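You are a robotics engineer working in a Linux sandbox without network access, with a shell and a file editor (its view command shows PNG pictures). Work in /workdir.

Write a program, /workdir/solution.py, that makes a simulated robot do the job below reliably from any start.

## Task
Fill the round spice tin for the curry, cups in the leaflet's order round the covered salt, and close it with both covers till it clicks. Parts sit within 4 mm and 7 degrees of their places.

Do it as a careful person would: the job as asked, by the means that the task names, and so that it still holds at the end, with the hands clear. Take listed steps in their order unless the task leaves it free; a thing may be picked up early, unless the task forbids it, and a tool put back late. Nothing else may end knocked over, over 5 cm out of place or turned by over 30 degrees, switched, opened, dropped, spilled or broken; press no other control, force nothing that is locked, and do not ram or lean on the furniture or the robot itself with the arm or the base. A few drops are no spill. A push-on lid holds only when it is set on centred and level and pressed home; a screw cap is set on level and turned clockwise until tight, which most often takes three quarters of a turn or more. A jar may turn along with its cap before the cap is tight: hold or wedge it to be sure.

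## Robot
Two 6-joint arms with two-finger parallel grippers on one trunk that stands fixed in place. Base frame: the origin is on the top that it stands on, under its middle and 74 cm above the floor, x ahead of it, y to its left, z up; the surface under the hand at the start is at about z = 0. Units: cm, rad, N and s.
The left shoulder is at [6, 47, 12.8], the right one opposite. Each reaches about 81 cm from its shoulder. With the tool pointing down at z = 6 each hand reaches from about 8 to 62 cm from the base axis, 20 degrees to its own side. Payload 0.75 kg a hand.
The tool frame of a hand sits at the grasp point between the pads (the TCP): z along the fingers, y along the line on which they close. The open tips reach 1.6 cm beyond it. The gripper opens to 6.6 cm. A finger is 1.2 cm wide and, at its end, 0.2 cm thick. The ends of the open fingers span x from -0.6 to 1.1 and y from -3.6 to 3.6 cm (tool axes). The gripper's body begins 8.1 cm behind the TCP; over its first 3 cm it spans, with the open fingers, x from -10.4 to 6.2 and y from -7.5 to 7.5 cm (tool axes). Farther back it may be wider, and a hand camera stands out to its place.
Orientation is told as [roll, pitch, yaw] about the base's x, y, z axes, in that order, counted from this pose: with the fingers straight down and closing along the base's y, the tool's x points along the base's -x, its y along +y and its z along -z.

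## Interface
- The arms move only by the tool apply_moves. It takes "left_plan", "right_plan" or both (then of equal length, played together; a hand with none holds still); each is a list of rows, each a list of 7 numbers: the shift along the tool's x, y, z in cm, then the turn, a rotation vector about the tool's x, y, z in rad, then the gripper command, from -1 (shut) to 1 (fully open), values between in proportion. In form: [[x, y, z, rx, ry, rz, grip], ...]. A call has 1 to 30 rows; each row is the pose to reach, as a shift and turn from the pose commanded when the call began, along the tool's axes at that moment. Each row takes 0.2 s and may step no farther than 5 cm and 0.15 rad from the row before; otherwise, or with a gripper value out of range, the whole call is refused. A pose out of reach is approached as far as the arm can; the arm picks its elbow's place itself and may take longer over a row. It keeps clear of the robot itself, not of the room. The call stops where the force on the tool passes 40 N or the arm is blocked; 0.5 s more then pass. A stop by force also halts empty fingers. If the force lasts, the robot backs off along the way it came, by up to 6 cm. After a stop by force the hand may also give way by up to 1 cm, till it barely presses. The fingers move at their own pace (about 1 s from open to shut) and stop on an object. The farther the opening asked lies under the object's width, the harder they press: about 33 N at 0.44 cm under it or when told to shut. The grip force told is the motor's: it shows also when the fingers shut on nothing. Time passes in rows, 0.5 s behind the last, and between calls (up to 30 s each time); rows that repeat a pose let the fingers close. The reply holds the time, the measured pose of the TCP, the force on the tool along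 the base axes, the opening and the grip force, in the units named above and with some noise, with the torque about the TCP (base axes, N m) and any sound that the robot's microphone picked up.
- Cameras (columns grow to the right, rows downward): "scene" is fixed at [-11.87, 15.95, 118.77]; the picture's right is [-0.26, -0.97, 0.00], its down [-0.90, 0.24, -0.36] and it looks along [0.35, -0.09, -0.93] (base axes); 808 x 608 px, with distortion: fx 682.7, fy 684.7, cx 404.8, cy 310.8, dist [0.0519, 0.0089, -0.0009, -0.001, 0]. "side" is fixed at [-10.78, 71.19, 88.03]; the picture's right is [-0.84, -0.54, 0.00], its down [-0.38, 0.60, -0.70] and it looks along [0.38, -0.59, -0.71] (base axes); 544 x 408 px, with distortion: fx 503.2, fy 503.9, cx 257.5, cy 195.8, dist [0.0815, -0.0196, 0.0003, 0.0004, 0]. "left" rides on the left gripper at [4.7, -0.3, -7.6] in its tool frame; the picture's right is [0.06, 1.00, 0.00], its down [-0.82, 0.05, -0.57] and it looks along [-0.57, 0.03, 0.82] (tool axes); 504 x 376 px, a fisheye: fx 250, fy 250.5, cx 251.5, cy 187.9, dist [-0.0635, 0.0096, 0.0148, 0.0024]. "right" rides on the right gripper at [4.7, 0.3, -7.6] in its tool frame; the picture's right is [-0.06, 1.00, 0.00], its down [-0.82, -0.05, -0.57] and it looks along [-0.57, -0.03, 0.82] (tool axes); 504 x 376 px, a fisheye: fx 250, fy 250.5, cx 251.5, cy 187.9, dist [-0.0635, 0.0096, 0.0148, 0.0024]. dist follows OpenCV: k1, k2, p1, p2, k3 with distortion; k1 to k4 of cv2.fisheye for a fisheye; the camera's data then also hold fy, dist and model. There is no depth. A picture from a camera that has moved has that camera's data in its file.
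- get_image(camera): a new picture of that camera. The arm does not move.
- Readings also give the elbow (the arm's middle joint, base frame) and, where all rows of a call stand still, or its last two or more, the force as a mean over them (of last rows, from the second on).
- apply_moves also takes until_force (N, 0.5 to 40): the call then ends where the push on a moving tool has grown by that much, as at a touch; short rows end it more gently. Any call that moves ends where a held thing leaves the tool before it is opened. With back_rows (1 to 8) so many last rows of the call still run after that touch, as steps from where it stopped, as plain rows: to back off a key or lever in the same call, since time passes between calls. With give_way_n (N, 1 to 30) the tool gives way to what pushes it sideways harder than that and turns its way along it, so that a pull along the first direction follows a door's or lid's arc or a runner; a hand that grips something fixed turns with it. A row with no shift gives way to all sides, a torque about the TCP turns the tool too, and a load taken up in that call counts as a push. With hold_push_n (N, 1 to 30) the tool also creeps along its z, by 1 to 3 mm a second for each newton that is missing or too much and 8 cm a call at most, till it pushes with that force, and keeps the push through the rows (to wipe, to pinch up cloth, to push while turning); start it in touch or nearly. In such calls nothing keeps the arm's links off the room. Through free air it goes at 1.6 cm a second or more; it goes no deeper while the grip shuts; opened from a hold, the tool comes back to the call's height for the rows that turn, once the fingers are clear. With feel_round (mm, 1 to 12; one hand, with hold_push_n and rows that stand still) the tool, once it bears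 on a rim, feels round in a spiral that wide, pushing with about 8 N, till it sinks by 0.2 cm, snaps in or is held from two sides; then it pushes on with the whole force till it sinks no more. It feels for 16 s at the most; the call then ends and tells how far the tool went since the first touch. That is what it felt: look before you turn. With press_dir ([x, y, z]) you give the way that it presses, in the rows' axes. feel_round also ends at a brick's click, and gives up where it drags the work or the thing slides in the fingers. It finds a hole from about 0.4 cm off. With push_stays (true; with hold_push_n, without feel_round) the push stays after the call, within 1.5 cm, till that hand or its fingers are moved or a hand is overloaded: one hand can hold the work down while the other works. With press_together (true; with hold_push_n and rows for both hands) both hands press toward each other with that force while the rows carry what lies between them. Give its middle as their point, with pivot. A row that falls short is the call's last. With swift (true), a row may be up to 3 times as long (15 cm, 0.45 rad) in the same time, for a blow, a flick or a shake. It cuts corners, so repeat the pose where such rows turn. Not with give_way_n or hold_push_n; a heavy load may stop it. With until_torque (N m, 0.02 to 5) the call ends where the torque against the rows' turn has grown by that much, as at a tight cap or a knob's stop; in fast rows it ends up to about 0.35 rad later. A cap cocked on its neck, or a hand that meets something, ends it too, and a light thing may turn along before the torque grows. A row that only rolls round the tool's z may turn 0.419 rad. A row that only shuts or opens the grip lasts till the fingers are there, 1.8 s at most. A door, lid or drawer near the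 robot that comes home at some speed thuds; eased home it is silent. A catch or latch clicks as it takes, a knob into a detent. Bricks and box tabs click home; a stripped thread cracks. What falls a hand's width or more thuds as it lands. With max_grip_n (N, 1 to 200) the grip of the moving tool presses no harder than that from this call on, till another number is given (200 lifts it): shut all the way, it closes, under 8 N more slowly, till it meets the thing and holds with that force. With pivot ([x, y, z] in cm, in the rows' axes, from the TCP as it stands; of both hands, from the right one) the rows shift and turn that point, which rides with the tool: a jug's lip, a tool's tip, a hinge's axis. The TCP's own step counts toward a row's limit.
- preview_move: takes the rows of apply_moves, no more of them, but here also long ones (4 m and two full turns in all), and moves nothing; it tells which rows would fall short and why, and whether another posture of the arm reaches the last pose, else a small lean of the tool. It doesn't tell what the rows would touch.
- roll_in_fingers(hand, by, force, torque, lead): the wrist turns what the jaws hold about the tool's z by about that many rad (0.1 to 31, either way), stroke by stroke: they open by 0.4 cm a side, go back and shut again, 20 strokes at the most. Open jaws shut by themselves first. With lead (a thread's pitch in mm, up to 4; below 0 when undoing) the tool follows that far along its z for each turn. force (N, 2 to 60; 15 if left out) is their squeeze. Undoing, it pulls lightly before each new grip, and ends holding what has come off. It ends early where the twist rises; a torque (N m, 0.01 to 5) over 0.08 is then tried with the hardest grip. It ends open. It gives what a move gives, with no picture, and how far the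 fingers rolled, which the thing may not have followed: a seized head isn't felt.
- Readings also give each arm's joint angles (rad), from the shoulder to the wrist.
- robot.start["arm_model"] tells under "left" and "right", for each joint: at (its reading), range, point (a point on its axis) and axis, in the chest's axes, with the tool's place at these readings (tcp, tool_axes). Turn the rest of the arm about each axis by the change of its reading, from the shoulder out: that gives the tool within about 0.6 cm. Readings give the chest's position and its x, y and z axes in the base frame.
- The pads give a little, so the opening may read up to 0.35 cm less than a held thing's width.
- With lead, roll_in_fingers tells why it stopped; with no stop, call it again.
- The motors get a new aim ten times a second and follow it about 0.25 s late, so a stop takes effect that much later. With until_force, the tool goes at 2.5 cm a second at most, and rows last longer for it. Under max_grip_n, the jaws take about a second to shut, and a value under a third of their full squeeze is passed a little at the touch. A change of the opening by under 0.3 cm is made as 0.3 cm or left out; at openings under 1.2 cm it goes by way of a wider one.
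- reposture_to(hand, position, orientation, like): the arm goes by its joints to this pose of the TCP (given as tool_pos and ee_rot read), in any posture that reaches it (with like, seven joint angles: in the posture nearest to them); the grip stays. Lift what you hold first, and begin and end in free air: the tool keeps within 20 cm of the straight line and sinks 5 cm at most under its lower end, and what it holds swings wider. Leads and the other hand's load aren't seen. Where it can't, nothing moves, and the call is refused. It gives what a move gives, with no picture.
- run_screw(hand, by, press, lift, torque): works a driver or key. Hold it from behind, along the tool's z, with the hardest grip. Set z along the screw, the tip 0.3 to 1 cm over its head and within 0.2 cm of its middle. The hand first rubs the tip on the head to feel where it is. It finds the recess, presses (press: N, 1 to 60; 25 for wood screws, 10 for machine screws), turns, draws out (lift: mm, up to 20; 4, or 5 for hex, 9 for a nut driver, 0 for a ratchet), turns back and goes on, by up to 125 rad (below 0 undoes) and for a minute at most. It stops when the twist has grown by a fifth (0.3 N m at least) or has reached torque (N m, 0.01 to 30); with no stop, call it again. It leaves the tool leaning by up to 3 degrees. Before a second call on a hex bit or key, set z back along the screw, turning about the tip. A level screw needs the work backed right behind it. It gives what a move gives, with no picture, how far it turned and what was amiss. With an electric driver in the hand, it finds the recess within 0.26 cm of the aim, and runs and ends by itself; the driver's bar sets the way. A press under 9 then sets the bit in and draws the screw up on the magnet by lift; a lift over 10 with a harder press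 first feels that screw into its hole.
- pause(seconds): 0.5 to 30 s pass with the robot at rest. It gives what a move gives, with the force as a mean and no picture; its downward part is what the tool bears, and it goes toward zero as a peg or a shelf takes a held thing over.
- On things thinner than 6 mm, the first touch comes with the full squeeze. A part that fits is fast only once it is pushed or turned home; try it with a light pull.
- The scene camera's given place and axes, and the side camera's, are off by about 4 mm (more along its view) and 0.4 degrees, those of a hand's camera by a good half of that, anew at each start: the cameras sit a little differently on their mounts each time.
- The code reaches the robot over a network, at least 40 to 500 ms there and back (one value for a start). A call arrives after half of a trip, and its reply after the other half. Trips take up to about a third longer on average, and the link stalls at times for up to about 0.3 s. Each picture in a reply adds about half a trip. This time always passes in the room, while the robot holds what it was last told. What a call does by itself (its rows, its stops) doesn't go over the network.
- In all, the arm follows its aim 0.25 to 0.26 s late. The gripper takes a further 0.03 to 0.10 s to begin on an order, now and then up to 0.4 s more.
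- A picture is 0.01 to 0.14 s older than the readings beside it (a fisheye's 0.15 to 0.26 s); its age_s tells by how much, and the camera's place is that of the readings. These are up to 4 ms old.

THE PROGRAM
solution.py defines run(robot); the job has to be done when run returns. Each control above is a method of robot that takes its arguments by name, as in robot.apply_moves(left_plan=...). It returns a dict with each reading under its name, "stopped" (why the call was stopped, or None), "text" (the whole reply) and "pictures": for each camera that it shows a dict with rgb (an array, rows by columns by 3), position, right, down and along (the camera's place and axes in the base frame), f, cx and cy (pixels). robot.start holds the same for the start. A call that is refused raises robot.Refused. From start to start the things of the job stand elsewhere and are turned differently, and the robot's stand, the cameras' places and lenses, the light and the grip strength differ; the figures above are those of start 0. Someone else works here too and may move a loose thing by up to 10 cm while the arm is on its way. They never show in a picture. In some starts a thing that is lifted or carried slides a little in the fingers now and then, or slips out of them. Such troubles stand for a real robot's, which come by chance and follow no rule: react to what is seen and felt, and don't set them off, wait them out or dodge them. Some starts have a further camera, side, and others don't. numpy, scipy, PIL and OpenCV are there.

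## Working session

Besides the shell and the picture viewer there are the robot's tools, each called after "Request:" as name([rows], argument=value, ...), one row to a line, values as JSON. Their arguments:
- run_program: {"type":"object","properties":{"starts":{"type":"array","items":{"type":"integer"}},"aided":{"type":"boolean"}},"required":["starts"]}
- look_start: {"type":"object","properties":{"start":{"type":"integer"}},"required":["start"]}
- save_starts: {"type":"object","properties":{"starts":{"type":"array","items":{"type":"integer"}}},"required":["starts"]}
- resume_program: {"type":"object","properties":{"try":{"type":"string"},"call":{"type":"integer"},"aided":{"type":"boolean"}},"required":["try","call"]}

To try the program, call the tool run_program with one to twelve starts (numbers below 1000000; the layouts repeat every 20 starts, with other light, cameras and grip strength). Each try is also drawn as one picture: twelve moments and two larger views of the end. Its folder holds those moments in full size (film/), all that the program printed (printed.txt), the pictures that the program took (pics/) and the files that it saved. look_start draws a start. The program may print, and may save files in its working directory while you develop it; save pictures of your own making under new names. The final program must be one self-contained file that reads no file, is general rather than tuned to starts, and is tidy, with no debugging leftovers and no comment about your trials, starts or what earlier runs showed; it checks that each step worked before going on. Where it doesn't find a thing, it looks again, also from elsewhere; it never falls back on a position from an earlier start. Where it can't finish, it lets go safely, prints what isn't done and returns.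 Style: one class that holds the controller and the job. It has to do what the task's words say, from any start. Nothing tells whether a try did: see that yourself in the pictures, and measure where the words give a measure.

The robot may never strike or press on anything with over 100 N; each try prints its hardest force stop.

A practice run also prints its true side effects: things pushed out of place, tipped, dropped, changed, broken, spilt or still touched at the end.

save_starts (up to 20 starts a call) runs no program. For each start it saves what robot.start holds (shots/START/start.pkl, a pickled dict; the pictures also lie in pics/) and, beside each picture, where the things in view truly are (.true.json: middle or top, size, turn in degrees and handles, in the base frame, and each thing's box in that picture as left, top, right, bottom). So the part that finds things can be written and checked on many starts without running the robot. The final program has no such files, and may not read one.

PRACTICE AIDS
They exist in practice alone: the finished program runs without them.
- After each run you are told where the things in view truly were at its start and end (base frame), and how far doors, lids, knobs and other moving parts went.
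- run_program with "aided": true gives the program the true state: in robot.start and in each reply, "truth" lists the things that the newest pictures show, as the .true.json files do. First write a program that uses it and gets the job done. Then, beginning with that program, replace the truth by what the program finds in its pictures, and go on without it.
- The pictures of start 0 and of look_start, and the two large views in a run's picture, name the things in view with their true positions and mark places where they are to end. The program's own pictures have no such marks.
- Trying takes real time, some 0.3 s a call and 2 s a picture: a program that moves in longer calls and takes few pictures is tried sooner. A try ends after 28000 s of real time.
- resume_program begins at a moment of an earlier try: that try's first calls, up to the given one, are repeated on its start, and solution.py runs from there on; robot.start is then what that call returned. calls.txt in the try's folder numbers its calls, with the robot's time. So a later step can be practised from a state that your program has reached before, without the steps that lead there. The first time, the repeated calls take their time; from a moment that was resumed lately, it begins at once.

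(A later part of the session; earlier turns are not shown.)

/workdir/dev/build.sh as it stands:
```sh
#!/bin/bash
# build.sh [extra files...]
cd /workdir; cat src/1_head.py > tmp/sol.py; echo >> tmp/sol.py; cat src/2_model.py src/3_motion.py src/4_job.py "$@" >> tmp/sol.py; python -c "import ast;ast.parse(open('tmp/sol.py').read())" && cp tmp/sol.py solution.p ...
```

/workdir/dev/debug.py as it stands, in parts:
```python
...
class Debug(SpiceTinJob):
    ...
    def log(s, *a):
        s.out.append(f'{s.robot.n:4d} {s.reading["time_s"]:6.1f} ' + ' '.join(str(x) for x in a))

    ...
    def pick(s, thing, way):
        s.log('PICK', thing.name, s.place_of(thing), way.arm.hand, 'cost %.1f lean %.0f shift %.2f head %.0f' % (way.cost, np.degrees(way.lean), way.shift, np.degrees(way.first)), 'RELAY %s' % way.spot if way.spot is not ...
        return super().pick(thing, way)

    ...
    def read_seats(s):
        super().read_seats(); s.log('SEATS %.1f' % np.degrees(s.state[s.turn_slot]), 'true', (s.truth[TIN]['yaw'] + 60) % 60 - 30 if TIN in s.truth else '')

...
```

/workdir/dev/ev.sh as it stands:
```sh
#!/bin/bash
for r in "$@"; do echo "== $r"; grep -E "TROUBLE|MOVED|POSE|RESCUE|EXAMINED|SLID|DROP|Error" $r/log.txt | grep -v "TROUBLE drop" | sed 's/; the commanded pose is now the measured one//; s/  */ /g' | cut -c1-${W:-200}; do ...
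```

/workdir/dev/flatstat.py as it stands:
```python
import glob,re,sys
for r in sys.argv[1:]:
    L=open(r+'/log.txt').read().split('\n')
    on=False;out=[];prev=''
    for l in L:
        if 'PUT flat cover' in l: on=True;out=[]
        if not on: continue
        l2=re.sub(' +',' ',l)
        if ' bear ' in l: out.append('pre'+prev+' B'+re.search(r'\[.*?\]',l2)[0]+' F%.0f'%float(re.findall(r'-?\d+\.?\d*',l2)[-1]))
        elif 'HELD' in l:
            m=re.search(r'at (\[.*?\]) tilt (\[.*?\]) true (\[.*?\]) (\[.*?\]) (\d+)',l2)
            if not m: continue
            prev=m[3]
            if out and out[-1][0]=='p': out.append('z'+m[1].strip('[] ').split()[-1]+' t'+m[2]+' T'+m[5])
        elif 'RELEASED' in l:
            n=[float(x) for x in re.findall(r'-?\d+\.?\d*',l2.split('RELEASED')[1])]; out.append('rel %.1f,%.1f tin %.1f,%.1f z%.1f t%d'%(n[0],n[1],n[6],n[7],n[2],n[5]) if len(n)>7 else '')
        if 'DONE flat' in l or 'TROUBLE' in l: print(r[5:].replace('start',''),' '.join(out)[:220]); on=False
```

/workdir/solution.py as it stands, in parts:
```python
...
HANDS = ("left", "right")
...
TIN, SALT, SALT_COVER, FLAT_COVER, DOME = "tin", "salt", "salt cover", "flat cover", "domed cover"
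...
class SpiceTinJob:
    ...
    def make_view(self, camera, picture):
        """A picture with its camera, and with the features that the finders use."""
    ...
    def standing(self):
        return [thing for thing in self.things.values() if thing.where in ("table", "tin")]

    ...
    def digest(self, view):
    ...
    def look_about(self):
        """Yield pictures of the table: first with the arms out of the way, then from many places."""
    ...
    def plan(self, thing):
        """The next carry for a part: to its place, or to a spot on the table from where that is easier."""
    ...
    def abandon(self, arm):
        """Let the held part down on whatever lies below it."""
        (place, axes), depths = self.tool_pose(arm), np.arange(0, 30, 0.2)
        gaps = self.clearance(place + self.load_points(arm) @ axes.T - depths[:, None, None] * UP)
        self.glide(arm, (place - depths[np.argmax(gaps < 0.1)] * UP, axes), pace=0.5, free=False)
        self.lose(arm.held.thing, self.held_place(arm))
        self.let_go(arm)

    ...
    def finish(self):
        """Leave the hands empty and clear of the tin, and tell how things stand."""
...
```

Request:
run_program(starts=[22,23,24,26,28,29,30,32], aided=true)

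```text
start 22: the program ran to its end; ended at 601 s after 344 calls; force stops 0; side effects: none; picture: runs/024_start22/film.png
truly, at the start (base frame, cm): round spice tin middle [32.9, -5.2, 3.3], turned -88.0 degrees; salt cup middle [14.3, -1.5, 1.7], turned -59.0 degrees; turmeric cup middle [27.1, 11.0, 1.7], turned 6.0 degrees; mustard seed cup middle [12.2, -12.2, 1.7], turned 172.0 degrees; chilli powder cup middle [49.3, 8.8, 1.7], turned 158.0 degrees; curry leaf cup middle [21.3, 29.0, 1.7], turned 40.0 degrees; split gram cup middle [30.9, -24.2, 1.7], turned -89.0 degrees; cumin cup middle [9.9, 25.0, 1.7], turned 171.0 degrees; flat inner cover middle [45.9, 33.5, 0.9], turned 180.0 degrees; salt cover middle [44.6, -23.9, 1.0], turned 169.0 degrees; domed cover middle [39.3, -43.2, 2.1], turned 79.0 degrees; leaflet middle [67.7, -10.9, 13.3], turned -92.0 degrees
truly, at the end (base frame, cm): round spice tin middle [32.9, -5.3, 3.3], turned -88.0 degrees; flat inner cover middle [32.9, -5.2, 6.2], turned 131.0 degrees; domed cover middle [32.9, -5.3, 7.7], turned 131.0 degrees
Setback: w 9 (right hand): the held thing left the tool.
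Setback: ow 6 (left hand): the held thing left the tool.
The tin is filled and has clicked shut.
calls 344 time 600.6 cpu 44

start 23: the program ran to its end; ended at 537 s after 343 calls; force stops 0; side effects: none; picture: runs/024_start23/film.png
truly, at the start (base frame, cm): round spice tin middle [43.0, 6.1, 3.3], turned 7.0 degrees; salt cup middle [24.8, -14.5, 1.7], turned -96.0 degrees; turmeric cup middle [21.0, 0.5, 1.7], turned -8.0 degrees; mustard seed cup middle [36.4, -15.5, 1.7], turned 143.0 degrees; chilli powder cup middle [3.2, 13.8, 1.7], turned -79.0 degrees; curry leaf cup middle [24.8, 10.5, 1.7], turned 115.0 degrees; split gram cup middle [45.8, -22.2, 1.7], turned -126.0 degrees; cumin cup middle [14.8, 11.3, 1.7], turned 89.0 degrees; flat inner cover middle [42.4, 33.5, 0.9], turned 123.0 degrees; salt cover middle [15.6, -35.3, 1.0], turned 135.0 degrees; domed cover middle [48.6, -45.6, 2.1], turned -117.0 degrees; leaflet middle [68.3, -1.6, 13.3], turned -89.0 degrees
truly, at the end (base frame, cm): round spice tin middle [43.0, 5.9, 3.3], turned 8.0 degrees; salt cup middle [43.0, 5.9, 2.1], turned -71.0 degrees; turmeric cup middle [37.3, 8.3, 2.1], turned 33.0 degrees; mustard seed cup middle [38.0, 2.1, 2.1], turned 103.0 degrees; chilli powder cup middle [44.0, -0.5, 2.1], turned -84.0 degrees; curry leaf cup middle [48.9, 3.5, 2.1], turned 145.0 degrees; split gram cup middle [48.1, 9.7, 2.1], turned 43.0 degrees; cumin cup middle [42.3, 12.1, 2.1], turned 66.0 degrees; flat inner cover middle [43.1, 6.0, 6.2], turned 96.0 degrees; salt cover middle [43.0, 5.9, 4.3], turned -97.0 degrees; domed cover middle [43.0, 5.9, 7.7], turned -64.0 degrees
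The tin is filled and has clicked shut.
calls 343 time 536.8 cpu 32

start 24: the program ran to its end; ended at 606 s after 354 calls; force stops 0; side effects: none; picture: runs/024_start24/film.png
truly, at the start (base frame, cm): round spice tin middle [40.0, 0.0, 3.3], turned -90.0 degrees; salt cup middle [44.9, -17.2, 1.7], turned 98.0 degrees; turmeric cup middle [52.0, 16.2, 1.7], turned -92.0 degrees; mustard seed cup middle [56.2, 4.8, 1.7], turned -96.0 degrees; chilli powder cup middle [16.8, 2.4, 1.7], turned -171.0 degrees; curry leaf cup middle [28.1, 18.7, 1.7], turned 104.0 degrees; split gram cup middle [17.0, -7.3, 1.7], turned -36.0 degrees; cumin cup middle [24.7, 39.6, 1.7], turned 145.0 degrees; flat inner cover middle [60.2, 36.2, 0.9], turned 122.0 degrees; salt cover middle [32.3, -27.7, 1.0], turned 72.0 degrees; domed cover middle [55.0, -38.4, 2.1], turned -26.0 degrees; leaflet middle [72.4, 0.0, 13.3], turned -90.0 degrees
truly, at the end (base frame, cm): round spice tin middle [39.8, -0.1, 3.3], turned -89.0 degrees; salt cup middle [39.8, 0.0, 2.1], turned 112.0 degrees; turmeric cup middle [33.5, -0.2, 2.1], turned 112.0 degrees; mustard seed cup middle [36.7, -5.6, 2.1], turned -147.0 degrees; chilli powder cup middle [43.0, -5.5, 2.1], turned -133.0 degrees; curry leaf cup middle [46.1, 0.1, 2.1], turned 164.0 degrees; split gram cup middle [42.8, 5.5, 2.1], turned 106.0 degrees; cumin cup middle [36.6, 5.4, 2.1], turned 97.0 degrees; flat inner cover middle [39.8, -0.1, 6.2], turned 79.0 degrees; salt cover middle [39.8, 0.0, 4.3], turned 96.0 degrees; domed cover middle [39.8, -0.1, 7.7], turned 14.0 degrees
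Setback: ow 8 (left hand): the held thing left the tool.
The tin is filled and has clicked shut.
calls 354 time 606.4 cpu 34

start 26: the program ran to its end; ended at 551 s after 359 calls; force stops 0; side effects: none; picture: runs/024_start26/film.png
truly, at the start (base frame, cm): round spice tin middle [35.0, -10.0, 3.3], turned -90.0 degrees; salt cup middle [16.8, -9.2, 1.7], turned 113.0 degrees; turmeric cup middle [30.4, 6.5, 1.7], turned -135.0 degrees; mustard seed cup middle [17.3, -20.9, 1.7], turned 106.0 degrees; chilli powder cup middle [13.3, 10.7, 1.7], turned -9.0 degrees; curry leaf cup middle [19.7, -0.4, 1.7], turned -166.0 degrees; split gram cup middle [39.6, -29.0, 1.7], turned 133.0 degrees; cumin cup middle [13.1, 21.4, 1.7], turned 26.0 degrees; flat inner cover middle [37.6, 32.3, 0.9], turned -41.0 degrees; salt cover middle [25.0, -42.0, 1.0], turned 105.0 degrees; domed cover middle [55.7, -51.3, 2.1], turned 118.0 degrees; leaflet middle [65.6, -11.2, 13.3], turned -90.0 degrees
truly, at the end (base frame, cm): round spice tin middle [34.9, -10.1, 3.3], turned -90.0 degrees; salt cup middle [35.0, -10.1, 2.1], turned 91.0 degrees; turmeric cup middle [28.6, -10.1, 2.1], turned -42.0 degrees; mustard seed cup middle [31.8, -15.5, 2.1], turned 90.0 degrees; chilli powder cup middle [38.2, -15.5, 2.1], turned -169.0 degrees; curry leaf cup middle [41.2, -10.0, 2.1], turned 122.0 degrees; split gram cup middle [38.1, -4.5, 2.1], turned 163.0 degrees; cumin cup middle [31.6, -4.6, 2.1], turned 58.0 degrees; flat inner cover middle [35.0, -10.0, 6.3], turned -79.0 degrees; salt cover middle [35.0, -10.1, 4.3], turned 141.0 degrees; domed cover middle [34.9, -10.1, 7.7], turned 175.0 degrees
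Setback: the cumin is not where it was.
Setback: ow 6 (left hand): the held thing left the tool.
The tin is filled and has clicked shut.
calls 359 time 550.9 cpu 36

start 28: the program ran to its end; ended at 491 s after 312 calls; force stops 0; side effects: none; picture: runs/024_start28/film.png
truly, at the start (base frame, cm): round spice tin middle [31.8, 1.6, 3.3], turned 180.0 degrees; salt cup middle [20.9, -19.7, 1.7], turned -106.0 degrees; turmeric cup middle [13.6, 7.6, 1.7], turned -177.0 degrees; mustard seed cup middle [39.1, -14.7, 1.7], turned -59.0 degrees; chilli powder cup middle [22.8, 18.6, 1.7], turned -112.0 degrees; curry leaf cup middle [-3.6, 33.3, 1.7], turned -150.0 degrees; split gram cup middle [10.9, -0.6, 1.7], turned 111.0 degrees; cumin cup middle [20.3, 37.6, 1.7], turned -104.0 degrees; flat inner cover middle [39.1, 28.3, 0.9], turned -82.0 degrees; salt cover middle [20.5, -33.9, 1.0], turned 120.0 degrees; domed cover middle [39.5, -35.2, 2.1], turned -86.0 degrees; leaflet middle [62.3, 2.1, 13.3], turned -88.0 degrees
truly, at the end (base frame, cm): round spice tin middle [31.8, 1.8, 3.3], turned 180.0 degrees; turmeric cup middle [26.3, -1.3, 2.1], turned -80.0 degrees; mustard seed cup middle [31.8, -4.6, 2.1], turned -24.0 degrees; chilli powder cup middle [37.3, -1.4, 2.1], turned -99.0 degrees; curry leaf cup middle [37.3, 4.9, 2.1], turned -149.0 degrees; split gram cup middle [31.8, 8.1, 2.1], turned -132.0 degrees; cumin cup middle [26.4, 5.0, 2.1], turned -114.0 degrees; flat inner cover middle [31.8, 1.9, 6.3], turned -108.0 degrees; salt cover middle [31.7, 1.8, 4.3], turned 139.0 degrees; domed cover middle [31.8, 1.8, 7.7], turned -43.0 degrees
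The tin is filled and has clicked shut.
calls 312 time 490.5 cpu 28

start 29: the program ran to its end; ended at 477 s after 296 calls; force stops 0; side effects: none; picture: runs/024_start29/film.png
truly, at the start (base frame, cm): round spice tin middle [18.6, -10.7, 3.3], turned -86.0 degrees; salt cup middle [15.9, -31.3, 1.7], turned -103.0 degrees; turmeric cup middle [11.9, 12.5, 1.7], turned -24.0 degrees; mustard seed cup middle [33.6, -50.5, 1.7], turned -166.0 degrees; chilli powder cup middle [32.6, 24.0, 1.7], turned -174.0 degrees; curry leaf cup middle [23.1, 18.1, 1.7], turned -165.0 degrees; split gram cup middle [54.3, -10.7, 1.7], turned -55.0 degrees; cumin cup middle [51.0, 2.5, 1.7], turned 38.0 degrees; flat inner cover middle [58.4, 32.5, 0.9], turned -63.0 degrees; salt cover middle [34.8, -23.8, 1.0], turned -25.0 degrees; domed cover middle [51.5, -47.3, 2.1], turned 104.0 degrees; leaflet middle [71.8, -10.6, 13.3], turned -87.0 degrees
truly, at the end (base frame, cm): round spice tin middle [18.5, -10.5, 3.3], turned -86.0 degrees; salt cup middle [18.6, -10.5, 2.1], turned -89.0 degrees; mustard seed cup middle [15.7, -16.1, 2.1], turned -105.0 degrees; chilli powder cup middle [22.0, -15.7, 2.1], turned 161.0 degrees; curry leaf cup middle [24.9, -10.1, 2.1], turned -143.0 degrees; split gram cup middle [21.2, -4.7, 2.1], turned -26.0 degrees; cumin cup middle [14.9, -5.3, 2.1], turned 83.0 degrees; flat inner cover middle [18.5, -10.4, 6.2], turned -124.0 degrees; salt cover middle [18.6, -10.5, 4.3], turned 6.0 degrees; domed cover middle [18.5, -10.5, 7.7], turned 176.0 degrees
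The tin is filled and has clicked shut.
calls 296 time 477.4 cpu 30

start 30: the program ran to its end; ended at 605 s after 329 calls; force stops 0; side effects: none; picture: runs/024_start30/film.png
truly, at the start (base frame, cm): round spice tin middle [38.9, 0.2, 3.3], turned -89.0 degrees; salt cup middle [32.1, -16.9, 1.7], turned -144.0 degrees; turmeric cup middle [40.7, 18.3, 1.7], turned -173.0 degrees; mustard seed cup middle [51.9, -16.5, 1.7], turned -97.0 degrees; chilli powder cup middle [9.9, 4.6, 1.7], turned 70.0 degrees; curry leaf cup middle [19.6, 9.3, 1.7], turned 125.0 degrees; split gram cup middle [16.6, -23.1, 1.7], turned 8.0 degrees; cumin cup middle [31.5, 22.3, 1.7], turned 179.0 degrees; flat inner cover middle [37.9, 38.8, 0.9], turned 172.0 degrees; salt cover middle [26.1, -40.3, 1.0], turned 61.0 degrees; domed cover middle [47.9, -40.8, 2.1], turned -59.0 degrees; leaflet middle [67.0, 6.3, 13.3], turned -88.0 degrees
truly, at the end (base frame, cm): round spice tin middle [38.8, 0.1, 3.3], turned -89.0 degrees; salt cup middle [38.8, 0.2, 2.1], turned -131.0 degrees; turmeric cup middle [32.5, 0.1, 2.1], turned -139.0 degrees; mustard seed cup middle [35.7, -5.3, 2.1], turned 138.0 degrees; chilli powder cup middle [42.0, -5.3, 2.1], turned 138.0 degrees; curry leaf cup middle [45.2, 0.3, 2.1], turned 180.0 degrees; split gram cup middle [42.0, 5.7, 2.1], turned 164.0 degrees; cumin cup middle [35.5, 5.6, 2.1], turned 154.0 degrees; flat inner cover middle [38.8, 0.2, 6.2], turned 131.0 degrees; salt cover middle [38.8, 0.2, 4.3], turned 98.0 degrees; domed cover middle [38.8, 0.1, 7.7], turned -16.0 degrees
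Setback: the salt is not where it was.
The tin is filled and has clicked shut.
calls 329 time 604.7 cpu 32

start 32: the program ran to its end; ended at 721 s after 371 calls; force stops 0; side effects: none; picture: runs/024_start32/film.png
truly, at the start (base frame, cm): round spice tin middle [42.8, 14.2, 3.3], turned -50.0 degrees; salt cup middle [27.6, -8.9, 1.7], turned 84.0 degrees; turmeric cup middle [20.5, 13.1, 1.7], turned -19.0 degrees; mustard seed cup middle [56.0, -5.0, 1.7], turned -176.0 degrees; chilli powder cup middle [9.8, 17.5, 1.7], turned -69.0 degrees; curry leaf cup middle [19.4, 0.3, 1.7], turned -91.0 degrees; split gram cup middle [15.1, -11.0, 1.7], turned -161.0 degrees; cumin cup middle [28.5, 55.7, 1.7], turned -70.0 degrees; flat inner cover middle [52.6, 49.4, 0.9], turned -161.0 degrees; salt cover middle [12.1, -21.6, 1.0], turned 39.0 degrees; domed cover middle [47.3, -24.8, 2.1], turned -96.0 degrees; leaflet middle [74.0, 8.9, 13.3], turned -90.0 degrees
truly, at the end (base frame, cm): round spice tin middle [42.8, 14.3, 3.3], turned -50.0 degrees; salt cup middle [42.7, 14.2, 2.1], turned 114.0 degrees; turmeric cup middle [36.9, 16.5, 2.1], turned 11.0 degrees; mustard seed cup middle [37.8, 10.2, 2.1], turned -20.0 degrees; chilli powder cup middle [43.8, 8.0, 2.1], turned -78.0 degrees; curry leaf cup middle [48.7, 12.2, 2.1], turned -37.0 degrees; split gram cup middle [47.7, 18.4, 2.1], turned -40.0 degrees; cumin cup middle [41.7, 20.5, 2.1], turned 178.0 degrees; flat inner cover middle [42.8, 14.3, 6.2], turned 155.0 degrees; salt cover middle [42.7, 14.2, 4.3], turned 92.0 degrees; domed cover middle [42.8, 14.3, 7.7], turned -26.0 degrees
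Setback: ow 6 (left hand): the held thing left the tool.
The tin is filled and has clicked shut.
calls 371 time 721.3 cpu 34
```

```bash
cd /workdir && W=170 dev/ev.sh runs/024_start* | sed 's/views.*//' ; python dev/flatstat.py runs/024_start*
```

```text
== runs/024_start22
 52 92.8 look left 5 missed {'domed cover'} inn [-0.34 -0.1 0.01] HELD 1.00 SLID off [ 1.49 -0.04 3.85] at [39.09 -5.3 7.15] tilt [ 0.2 -1. ] true [38.7, -5.2] [7.1, 10.7
 219 365.6 TROUBLE stopped in row 9 (right hand): the held thing left the tool
 231 385.9 EXAMINED salt cover [ 44.52 -23.77] True table
 285 479.7 look left 1 inn [0.01 0. 0.01] HELD 1.00 SLID off [0.71 0.05 3.23] at [33.4 -5.35 6.57] tilt [-0.2 0. ] true [33.0, -5.2] [6.0, 8.9] 3
 290 487.6 TROUBLE stopped in row 6 (left hand): the held thing left the tool
 302 510.8 POSE flat cover at [33.17 -5.35] score 0.58 mid [33.15 -5.29 5.6 ] up [0.03 0.03 1. ] tilt 2 true [32.9, -5.2, 6.2] 1 
 308 527.1 POSE flat cover at [33.15 -5.29] score 0.63 mid [33.17 -5.3 5.56] up [0.04 0.01 1. ] tilt 2 true [32.9, -5.2, 6.2] 1 
 308 527.1 EXAMINED flat cover [33.17 -5.35] True tin
== runs/024_start23
 300 459.3 POSE flat cover at [42.94 6.46] score 0.60 mid [42.87 6.44 5.46] up [-0. 0.03 1. ] tilt 2 true [43.1, 6.0, 6.3] 0 
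== runs/024_start24
 47 85.2 TROUBLE stopped in row 8 (left hand): the held thing left the tool
 59 104.2 EXAMINED curry leaf [28.52 19.08] True table
 135 231.9 look left 4 inn [-0.03 0.09 -0.11] HELD 1.00 SLID off [ 1.75 -0.07 3.9 ] at [14.3 4.8 8.87] tilt [-1.5 -2.4] true [14.0, 4.6] [8.8, 12.7] 4
 155 269.8 look right 5 inn [ 0.06 -0.02 -0.15] HELD 1.00 SLID off [ 0.26 -0.04 4.07] at [37.04 -4.91 7.84] tilt [2.5 2.9] true [36.8, -5.2] [7.6, 11.4] 4
 158 274.0 look right 5 inn [0.04 0.01 0.04] HELD 1.00 SLID off [ 0.27 -0.02 4.09] at [37.25 -4.93 4.92] tilt [-0.3 -0.3] true [37.0, -5.2] [4.8, 8.3] 0
 160 276.3 look right 4 inn [-0.01 0.02 -0.02] HELD 1.00 SLID off [ 0.25 -0.03 4.05] at [37.19 -4.92 3.7 ] tilt [-0.2 -0.4] true [36.9, -5.3] [3.6, 7.0] 0
 162 278.7 look right 5 inn [0.01 0.01 0. ] HELD 1.00 SLID off [ 0.24 -0.03 4.12] at [37.17 -5.14 1.95] tilt [0.2 0.6] true [36.8, -5.5] [1.9, 5.3] 0
 165 283.3 look right 3 inn [-0.05 0.02 0.02] HELD 1.00 SLID off [ 0.28 -0.08 4.05] at [37.11 -5.1 0.53] tilt [0.1 0.1] true [36.8, -5.4] [0.4, 3.8] 0
 314 530.7 POSE flat cover at [40.12 0.32] score 0.63 mid [40.13 0.31 5.6 ] up [0.02 0.01 1. ] tilt 1 true [39.8, 0.0, 6.2] 0 
== runs/024_start26
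 145 204.8 MOVED cumin [13.1, 21.4, 1.7] [11.6, 29.7, 1.7] 0 26.0 24.0
 145 204.8 TROUBLE the cumin is not where it was
 157 231.7 EXAMINED cumin [10.93 30.19] True table
 166 247.2 TROUBLE stopped in row 6 (left hand): the held thing left the tool
 178 270.9 EXAMINED cumin [10.42 30.28] True table
 319 480.5 POSE flat cover at [34.62 -9.52] score 0.61 mid [34.57 -9.62 5.48] up [0. 0. 1.] tilt 0 true [35.0, -9.9, 6.3] 1 
== runs/024_start28
 262 404.1 look left 1 inn [-0. -0. -0.] HELD 1.00 SLID off [0.62 0.01 2.75] at [31.6 1.82 8.55] tilt [-0.7 1.2] true [31.8, 1.9] [8.3, 10.7] 2
 264 406.0 look left 1 inn [-0. -0. 0.] HELD 1.00 SLID off [0.59 0.01 2.74] at [31.71 1.72 7.35] tilt [ 0.2 -0.6] true [31.9, 1.8] [6.7, 9.9] 3
 276 423.7 POSE flat cover at [31.73 1.75] score 0.59 mid [31.65 1.76 5.5 ] up [-0.01 0.01 1. ] tilt 1 true [31.8, 1.9, 6.3] 0 
== runs/024_start29
 257 402.9 POSE flat cover at [ 18.65 -10.42] score 0.66 mid [ 18.63 -10.52 5.64] up [-0.01 -0.02 1. ] tilt 1 true [18.6, -10.4, 6.2] 1 
== runs/024_start30
 16 36.4 MOVED salt [32.1, -16.9, 1.7] [31.3, -22.5, 1.7] 0 -144.0 -142.0
 16 36.4 TROUBLE the salt is not where it was
 215 391.2 look left 5 inn [-0.08 -0.03 0.03] HELD 1.00 SLID off [ 0.89 -0.04 3.95] at [41.76 5.41 8.35] tilt [ 0.1 -0.5] true [41.7, 5.5] [8.2, 11.7] 2
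 218 395.7 look left 5 inn [-0. 0.01 0.01] HELD 1.00 SLID off [ 0.86 -0. 3.98] at [41.88 5.52 4.67] tilt [-0.3 -0.3] true [41.8, 5.6] [4.5, 8.1] 1
 220 398.1 look left 5 inn [-0.01 0.01 0.01] HELD 1.00 SLID off [0.85 0.03 3.97] at [42.05 5.87 3.36] tilt [-0.4 -0.4] true [42.0, 6.0] [3.2, 6.7] 1
 222 400.5 look left 5 inn [-0.02 0. 0.01] HELD 1.00 SLID off [0.85 0.02 4.01] at [42.09 5.74 2.36] tilt [-0.2 0.3] true [42.1, 5.9] [2.3, 5.7] 0
 290 523.4 POSE flat cover at [38.95 0.46] score 0.62 mid [38.87 0.37 5.53] up [-0. -0. 1.] tilt 0 true [38.9, 0.3, 6.3] 1 
== runs/024_start32
 141 279.1 TROUBLE stopped in row 6 (left hand): the held thing left the tool
 153 302.9 EXAMINED turmeric [20.58 13.42] True table
 315 600.4 POSE flat cover at [42.8 14.4] score 0.62 mid [42.81 14.37 5.59] up [ 0. -0.01 1. ] tilt 1 true [42.8, 14.3, 6.2] 0 
024_22 
024_23 pre[43.1, 5.8] B[-0.03 0.01 0.05] F5 z5.5 t[ 0.2 -0.5] T0 rel 43.1,6.0 tin 43.0,5.9 z6.3 t0
024_24 pre[39.7, 0.1] B[-0.01 -0.04 0.12] F12 z5.45 t[ 0.3 -0.1] T0 rel 39.8,0.0 tin 39.9,0.0 z6.2 t0
024_26 pre[35.0, -10.0] B[-0.01 0.1 -0. ] F0 z5.47 t[ 0.2 -0.1] T0 rel 35.0,-9.9 tin 35.0,-10.0 z6.3 t1
024_28 pre[31.7, 1.9] B[ 0. -0.13 0.6 ] F13 z6.09 t[ 2.1 -3.1] T4 pre[31.9, 1.8] B[-0.05 0.05 0.04] F3 z5.65 t[ 0.6 -1. ] T1 rel 31.8,1.9 tin 31.8,1.8 z6.3 t0
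024_29 pre[18.5, -10.3] B[ 0.03 -0.06 0.11] F2 z5.57 t[ 0.3 -0.4] T0 rel 18.6,-10.4 tin 18.5,-10.5 z6.2 t1
024_30 pre[38.9, 0.4] B[0.02 0.03 0.19] F2 z5.56 t[-0.1 0. ] T0 rel 38.9,0.3 tin 38.9,0.2 z6.3 t1
024_32 pre[42.7, 14.4] B[ 0.06 -0.04 0.07] F9 z5.54 t[ 0.4 -0.5] T0 rel 42.8,14.3 tin 42.8,14.3 z6.2 t0
```

View /workdir/runs/024_start22/film.png

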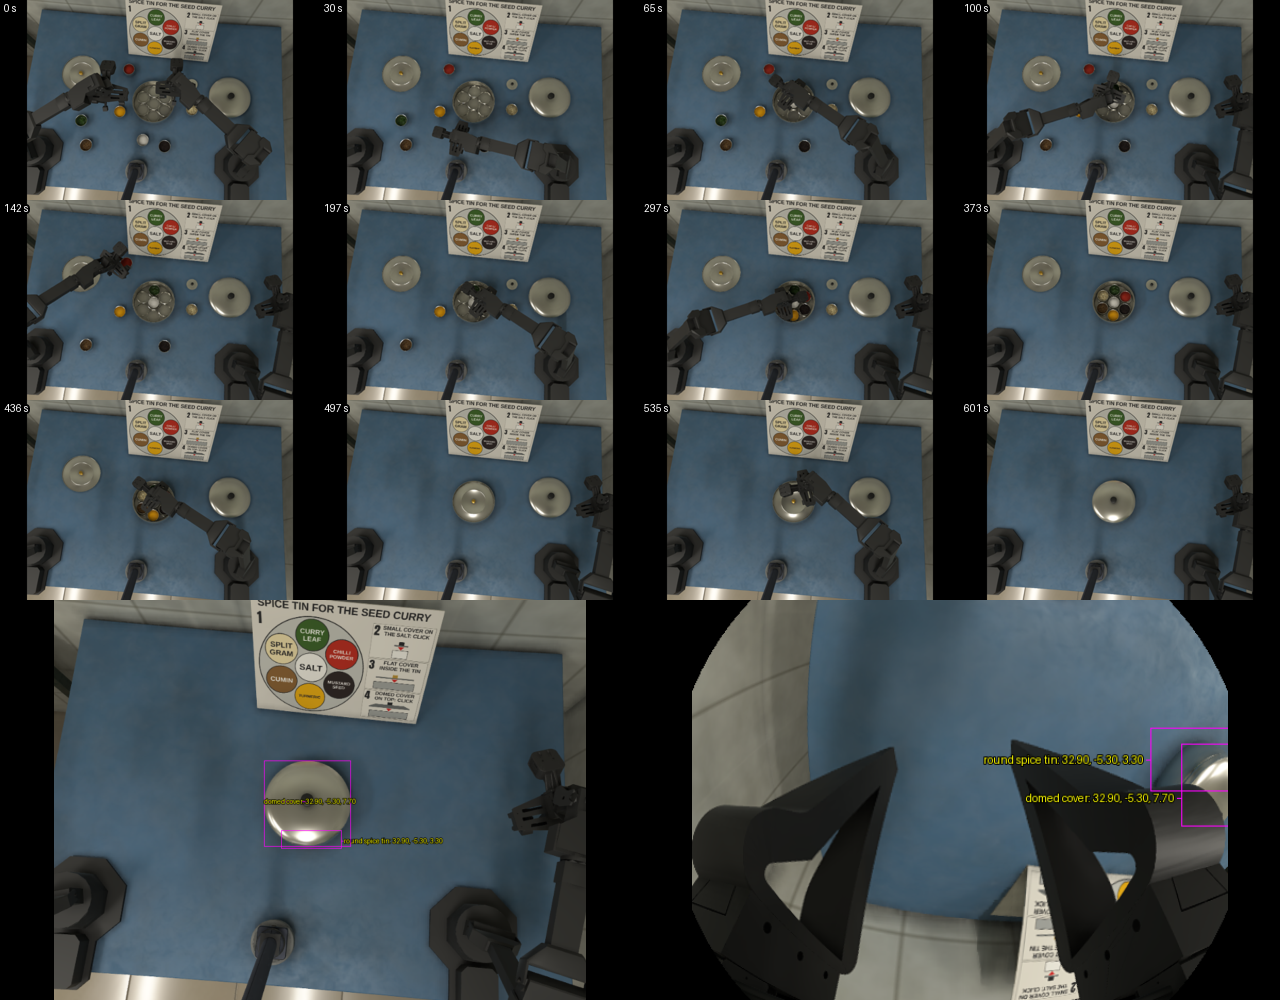

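```bash
cd /workdir && cat > dev/x_tour.py <<'EOF'


class Tour(Debug):
    def work(s):
        for camera in s.fixed_cameras + list(HANDS):
            s.digest(s.make_view(camera, s.robot.start["pictures"][camera]))
        n = 0
        try:
            for views in s.look_about():
                n += 1
                s.log('EXAMINED tour', n, [(v.camera, len(v.seen), sorted(v.missed)) for v in views], len(s.standing()))
        except Trouble as t:
            s.log('TROUBLE', t)
        print('tour stops', n)
        s.surveyed = True
        s.read_seats()
        thing = s.things[SALT]
        way = s.plan(thing)
        try:
            s.pick(thing, way)
            s.abandon(way.arm)
        except Trouble as t:
            s.log('TROUBLE', t); s.upset = True
        s.finish()


Debug = Tour
EOF
sed -i 's/^class Tour(Debug):/class Tour(Debug):/' dev/x_tour.py && dev/build.sh dev/debug.py dev/x_tour.py && tail -5 solution.py
```

```text
            s.log('TROUBLE', t); s.upset = True
        s.finish()


Debug = Tour
```

Request:
run_program(starts=[34,35,36], aided=true)

```text
start 34: the program ran to its end; ended at 155 s after 82 calls; force stops 0; side effects: none; picture: runs/025_start34/film.png
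truly, at the start (base frame, cm): round spice tin middle [36.4, -6.9, 3.3], turned -177.0 degrees; salt cup middle [12.9, -8.9, 1.7], turned -58.0 degrees; turmeric cup middle [41.8, 13.9, 1.7], turned 29.0 degrees; mustard seed cup middle [15.8, 6.4, 1.7], turned -120.0 degrees; chilli powder cup middle [24.5, 45.3, 1.7], turned -80.0 degrees; curry leaf cup middle [27.3, 20.9, 1.7], turned -92.0 degrees; split gram cup middle [17.6, -22.2, 1.7], turned -61.0 degrees; cumin cup middle [25.0, 30.6, 1.7], turned 128.0 degrees; flat inner cover middle [48.0, 46.7, 0.9], turned -159.0 degrees; salt cover middle [19.0, -38.1, 1.0], turned -119.0 degrees; domed cover middle [40.8, -36.3, 2.1], turned -123.0 degrees; leaflet middle [60.6, 10.6, 13.3], turned -84.0 degrees
truly, at the end (base frame, cm): round spice tin middle [36.4, -6.9, 3.3], turned -177.0 degrees; salt cup middle [12.8, -8.8, 1.7], turned -58.0 degrees; turmeric cup middle [41.8, 13.9, 1.7], turned 29.0 degrees; mustard seed cup middle [15.8, 6.4, 1.7], turned -120.0 degrees; chilli powder cup middle [24.5, 45.3, 1.7], turned -80.0 degrees; curry leaf cup middle [27.3, 20.9, 1.7], turned -92.0 degrees; split gram cup middle [17.6, -22.2, 1.7], turned -61.0 degrees; cumin cup middle [25.0, 30.6, 1.7], turned 128.0 degrees; flat inner cover middle [48.0, 46.7, 0.9], turned -159.0 degrees; salt cover middle [19.0, -38.1, 1.0], turned -119.0 degrees; domed cover middle [40.8, -36.3, 2.1], turned -123.0 degrees
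tour stops 13
Not done. Not in place: salt, curry leaf, chilli powder, mustard seed, turmeric, cumin, split gram, salt cover, flat cover, domed cover.
calls 82 time 155.0 cpu 9

start 35: the program ran to its end; ended at 158 s after 82 calls; force stops 0; side effects: none; picture: runs/025_start35/film.png
truly, at the start (base frame, cm): round spice tin middle [36.3, -1.4, 3.3], turned -88.0 degrees; salt cup middle [25.0, -24.6, 1.7], turned 101.0 degrees; turmeric cup middle [34.1, 16.4, 1.7], turned 66.0 degrees; mustard seed cup middle [53.6, -9.9, 1.7], turned 167.0 degrees; chilli powder cup middle [14.9, 2.0, 1.7], turned -158.0 degrees; curry leaf cup middle [43.3, 15.7, 1.7], turned -43.0 degrees; split gram cup middle [15.3, -10.8, 1.7], turned -165.0 degrees; cumin cup middle [13.1, 24.2, 1.7], turned -84.0 degrees; flat inner cover middle [41.8, 36.7, 0.9], turned -100.0 degrees; salt cover middle [36.9, -38.9, 1.0], turned -13.0 degrees; domed cover middle [59.5, -36.8, 2.1], turned 152.0 degrees
truly, at the end (base frame, cm): round spice tin middle [36.3, -1.4, 3.3], turned -88.0 degrees; salt cup middle [24.9, -24.6, 1.7], turned 102.0 degrees; turmeric cup middle [34.1, 16.4, 1.7], turned 66.0 degrees; mustard seed cup middle [53.6, -9.9, 1.7], turned 167.0 degrees; chilli powder cup middle [14.9, 2.0, 1.7], turned -158.0 degrees; curry leaf cup middle [43.3, 15.7, 1.7], turned -43.0 degrees; split gram cup middle [15.3, -10.8, 1.7], turned -165.0 degrees; cumin cup middle [13.1, 24.2, 1.7], turned -84.0 degrees; flat inner cover middle [41.8, 36.7, 0.9], turned -100.0 degrees; salt cover middle [36.9, -38.9, 1.0], turned -13.0 degrees; domed cover middle [59.5, -36.8, 2.1], turned 152.0 degrees
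tour stops 13
Not done. Not in place: salt, curry leaf, chilli powder, mustard seed, turmeric, cumin, split gram, salt cover, flat cover, domed cover.
calls 82 time 157.4 cpu 9

start 36: the program ran to its end; ended at 155 s after 84 calls; force stops 0; side effects: none; picture: runs/025_start36/film.png
truly, at the start (base frame, cm): round spice tin middle [40.0, 0.0, 3.3], turned -90.0 degrees; salt cup middle [28.1, -43.1, 1.7], turned -104.0 degrees; turmeric cup middle [56.3, -2.8, 1.7], turned 117.0 degrees; mustard seed cup middle [12.1, -20.3, 1.7], turned 156.0 degrees; chilli powder cup middle [12.4, 32.5, 1.7], turned -2.0 degrees; curry leaf cup middle [21.7, -3.2, 1.7], turned -37.0 degrees; split gram cup middle [49.8, -17.0, 1.7], turned 149.0 degrees; cumin cup middle [22.1, 21.8, 1.7], turned 143.0 degrees; flat inner cover middle [41.6, 32.4, 0.9], turned -21.0 degrees; salt cover middle [24.2, -12.8, 1.0], turned 98.0 degrees; domed cover middle [51.4, -40.4, 2.1], turned 132.0 degrees
truly, at the end (base frame, cm): round spice tin middle [40.0, 0.0, 3.3], turned -90.0 degrees; salt cup middle [28.2, -43.2, 1.7], turned -104.0 degrees; turmeric cup middle [56.3, -2.8, 1.7], turned 117.0 degrees; mustard seed cup middle [12.1, -20.3, 1.7], turned 156.0 degrees; chilli powder cup middle [12.4, 32.5, 1.7], turned -2.0 degrees; curry leaf cup middle [21.7, -3.2, 1.7], turned -37.0 degrees; split gram cup middle [49.8, -17.0, 1.7], turned 149.0 degrees; cumin cup middle [22.1, 21.8, 1.7], turned 143.0 degrees; flat inner cover middle [41.6, 32.4, 0.9], turned -21.0 degrees; salt cover middle [24.2, -12.8, 1.0], turned 98.0 degrees; domed cover middle [51.4, -40.4, 2.1], turned 132.0 degrees
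tour stops 13
Not done. Not in place: salt, curry leaf, chilli powder, mustard seed, turmeric, cumin, split gram, salt cover, flat cover, domed cover.
calls 84 time 154.7 cpu 9
```

```bash
cd /workdir && W=170 dev/ev.sh runs/025_start* | sed 's/views.*//' ; tail -12 runs/025_start34/log.txt | cut -c1-220
```

```text
== runs/025_start34
 4 10.0 EXAMINED tour 1 [('scene', 11, []), ('side', 3, [])] 11
 8 14.2 EXAMINED tour 2 [('left', 7, []), ('scene', 10, []), ('side', 3, [])] 11
 13 22.1 EXAMINED tour 3 [('right', 6, []), ('scene', 10, []), ('side', 3, [])] 11
 18 31.2 EXAMINED tour 4 [('left', 6, []), ('scene', 11, []), ('side', 3, [])] 11
 23 41.4 EXAMINED tour 5 [('right', 6, []), ('scene', 11, []), ('side', 3, [])] 11
 28 51.3 EXAMINED tour 6 [('left', 7, []), ('scene', 10, []), ('side', 3, [])] 11
 33 60.7 EXAMINED tour 7 [('right', 6, []), ('scene', 10, []), ('side', 3, [])] 11
 38 69.2 EXAMINED tour 8 [('left', 2, []), ('scene', 10, []), ('side', 3, [])] 11
 43 76.6 EXAMINED tour 9 [('right', 2, []), ('scene', 11, []), ('side', 3, [])] 11
 48 84.0 EXAMINED tour 10 [('left', 2, []), ('scene', 11, []), ('side', 3, [])] 11
 53 91.4 EXAMINED tour 11 [('right', 1, []), ('scene', 11, []), ('side', 3, [])] 11
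 58 100.8 EXAMINED tour 12 [('left', 2, []), ('scene', 11, []), ('side', 3, [])] 11
 63 112.0 EXAMINED tour 13 [('right', 3, []), ('scene', 11, []), ('side', 3, [])] 11
== runs/025_start35
 4 10.5 EXAMINED tour 1 [('scene', 11, []), ('side', 3, [])] 11
 8 14.9 EXAMINED tour 2 [('left', 6, []), ('scene', 11, []), ('side', 3, [])] 11
 13 23.0 EXAMINED tour 3 [('right', 5, []), ('scene', 10, []), ('side', 3, [])] 11
 18 32.1 EXAMINED tour 4 [('left', 6, []), ('scene', 10, []), ('side', 3, [])] 11
 23 42.6 EXAMINED tour 5 [('right', 4, []), ('scene', 11, []), ('side', 3, [])] 11
 28 52.4 EXAMINED tour 6 [('left', 8, []), ('scene', 9, []), ('side', 3, [])] 11
 33 62.2 EXAMINED tour 7 [('right', 8, []), ('scene', 10, []), ('side', 3, [])] 11
 38 71.2 EXAMINED tour 8 [('left', 4, []), ('scene', 11, []), ('side', 2, [])] 11
 43 78.8 EXAMINED tour 9 [('right', 3, []), ('scene', 11, []), ('side', 3, [])] 11
 48 86.4 EXAMINED tour 10 [('left', 1, []), ('scene', 11, []), ('side', 3, [])] 11
 53 94.0 EXAMINED tour 11 [('right', 2, []), ('scene', 11, []), ('side', 3, [])] 11
 58 103.4 EXAMINED tour 12 [('left', 4, []), ('scene', 11, []), ('side', 3, [])] 11
 63 115.1 EXAMINED tour 13 [('right', 2, []), ('scene', 11, []), ('side', 3, [])] 11
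== runs/025_start36
 4 10.1 EXAMINED tour 1 [('scene', 11, []), ('side', 3, [])] 11
 8 14.0 EXAMINED tour 2 [('left', 5, []), ('scene', 11, []), ('side', 5, [])] 11
 13 21.5 EXAMINED tour 3 [('right', 7, []), ('scene', 10, []), ('side', 3, [])] 11
 18 30.2 EXAMINED tour 4 [('left', 5, []), ('scene', 11, []), ('side', 5, [])] 11
 23 40.0 EXAMINED tour 5 [('right', 5, []), ('scene', 11, []), ('side', 3, [])] 11
 28 49.4 EXAMINED tour 6 [('left', 6, []), ('scene', 11, []), ('side', 5, [])] 11
 33 58.5 EXAMINED tour 7 [('right', 6, []), ('scene', 10, []), ('side', 3, [])] 11
 38 66.6 EXAMINED tour 8 [('left', 2, []), ('scene', 11, []), ('side', 5, [])] 11
 43 73.6 EXAMINED tour 9 [('right', 3, []), ('scene', 11, []), ('side', 3, [])] 11
 48 80.7 EXAMINED tour 10 [('left', 1, []), ('scene', 11, []), ('side', 5, [])] 11
 53 87.6 EXAMINED tour 11 [('right', 2, []), ('scene', 11, []), ('side', 3, [])] 11
 58 96.4 EXAMINED tour 12 [('left', 3, []), ('scene', 11, []), ('side', 5, [])] 11
 63 107.3 EXAMINED tour 13 [('right', 4, []), ('scene', 11, []), ('side', 3, [])] 11
  72  132.1   move r 7 by [-0.14 -0.07 -6.57] err [ 0.06 -0.03  0.02] [ 0.2 -0.1 -0. ] F [0. 2. 3.] op 6.59 b [-2  0 -3 11  4 -5]
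  73  132.1  look right 2  inn [ 0.01 -0.   -0.03]
  74  134.7   move r 5 by [-0.07  0.04 -2.09] err [0.02 0.02 0.02] [-0.1 -0.  -0.1] F [1. 1. 3.] op 6.59 b [-2  0 -2 12  2 -8]
  75  134.7  look right 2  inn [-0.01  0.03  0.03]
  76  137.1    TEXT {'max_grip_n': 20} [] None
  76  137.1   fingers 0 -> 5.51 18.9 shift [-0.04 -0.1  -0.26]
  77  140.2   move r 10 by [0.  0.  8.4] err [-0.08  0.01 -0.31] [-0.3  0.3  0.2] F [ 0. -0. -5.] op 5.51 b [-2 -8 -2  7  3 -2]
  78  140.2  look right 2  inn [-0.01 -0.   -0.01] HELD 1.00 off [ 0.22 -0.05  3.51] at [12.77 -8.79  8.16] tilt [0.4 0.3] true [12.8, -8.9] [8.1, 11.5] 1
  79  145.7   move r 19 by [ 0.   0.  -8.2] err [0.02 0.11 0.25] [ 0.3 -0.2 -0.2] F [0. 1. 2.] op 5.51 b [-2 -8 -2  7  3 -2]
  80  147.3   fingers 6.6 -> 6.59 0.1 shift [-0.04 -0.02 -0.04]
  81  150.0   move r 8 by [0.   0.   6.35] err [0.04 0.06 0.04] [-0.1 -0.  -0.2] F [-0. -1. -4.] op 6.59 b [ -1 -11   3   8  -2  -5]
  82  155.0   move r 19 by [ 16.69 -43.43  11.92] err [-0.14  0.21 -0.09] [ 1.3 -0.7  0.2] F [ 5. -0.  1.] op 6.59 b [ 11   0  -8 -16   6  12]
```

View /workdir/runs/025_start34/film.png

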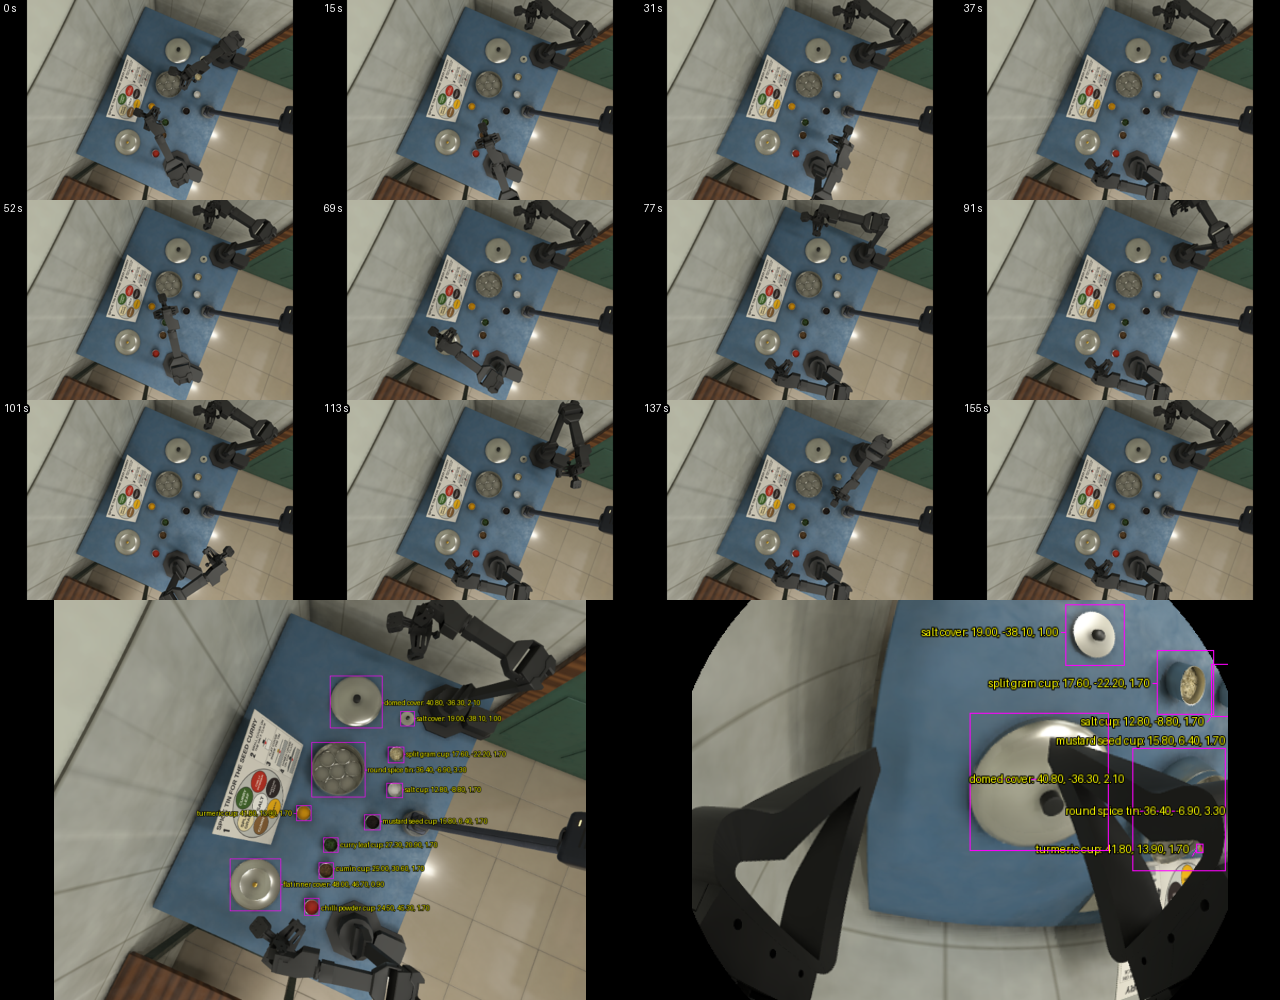

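```bash
cd /workdir && dev/build.sh dev/debug.py
```

```text
(no output)
```

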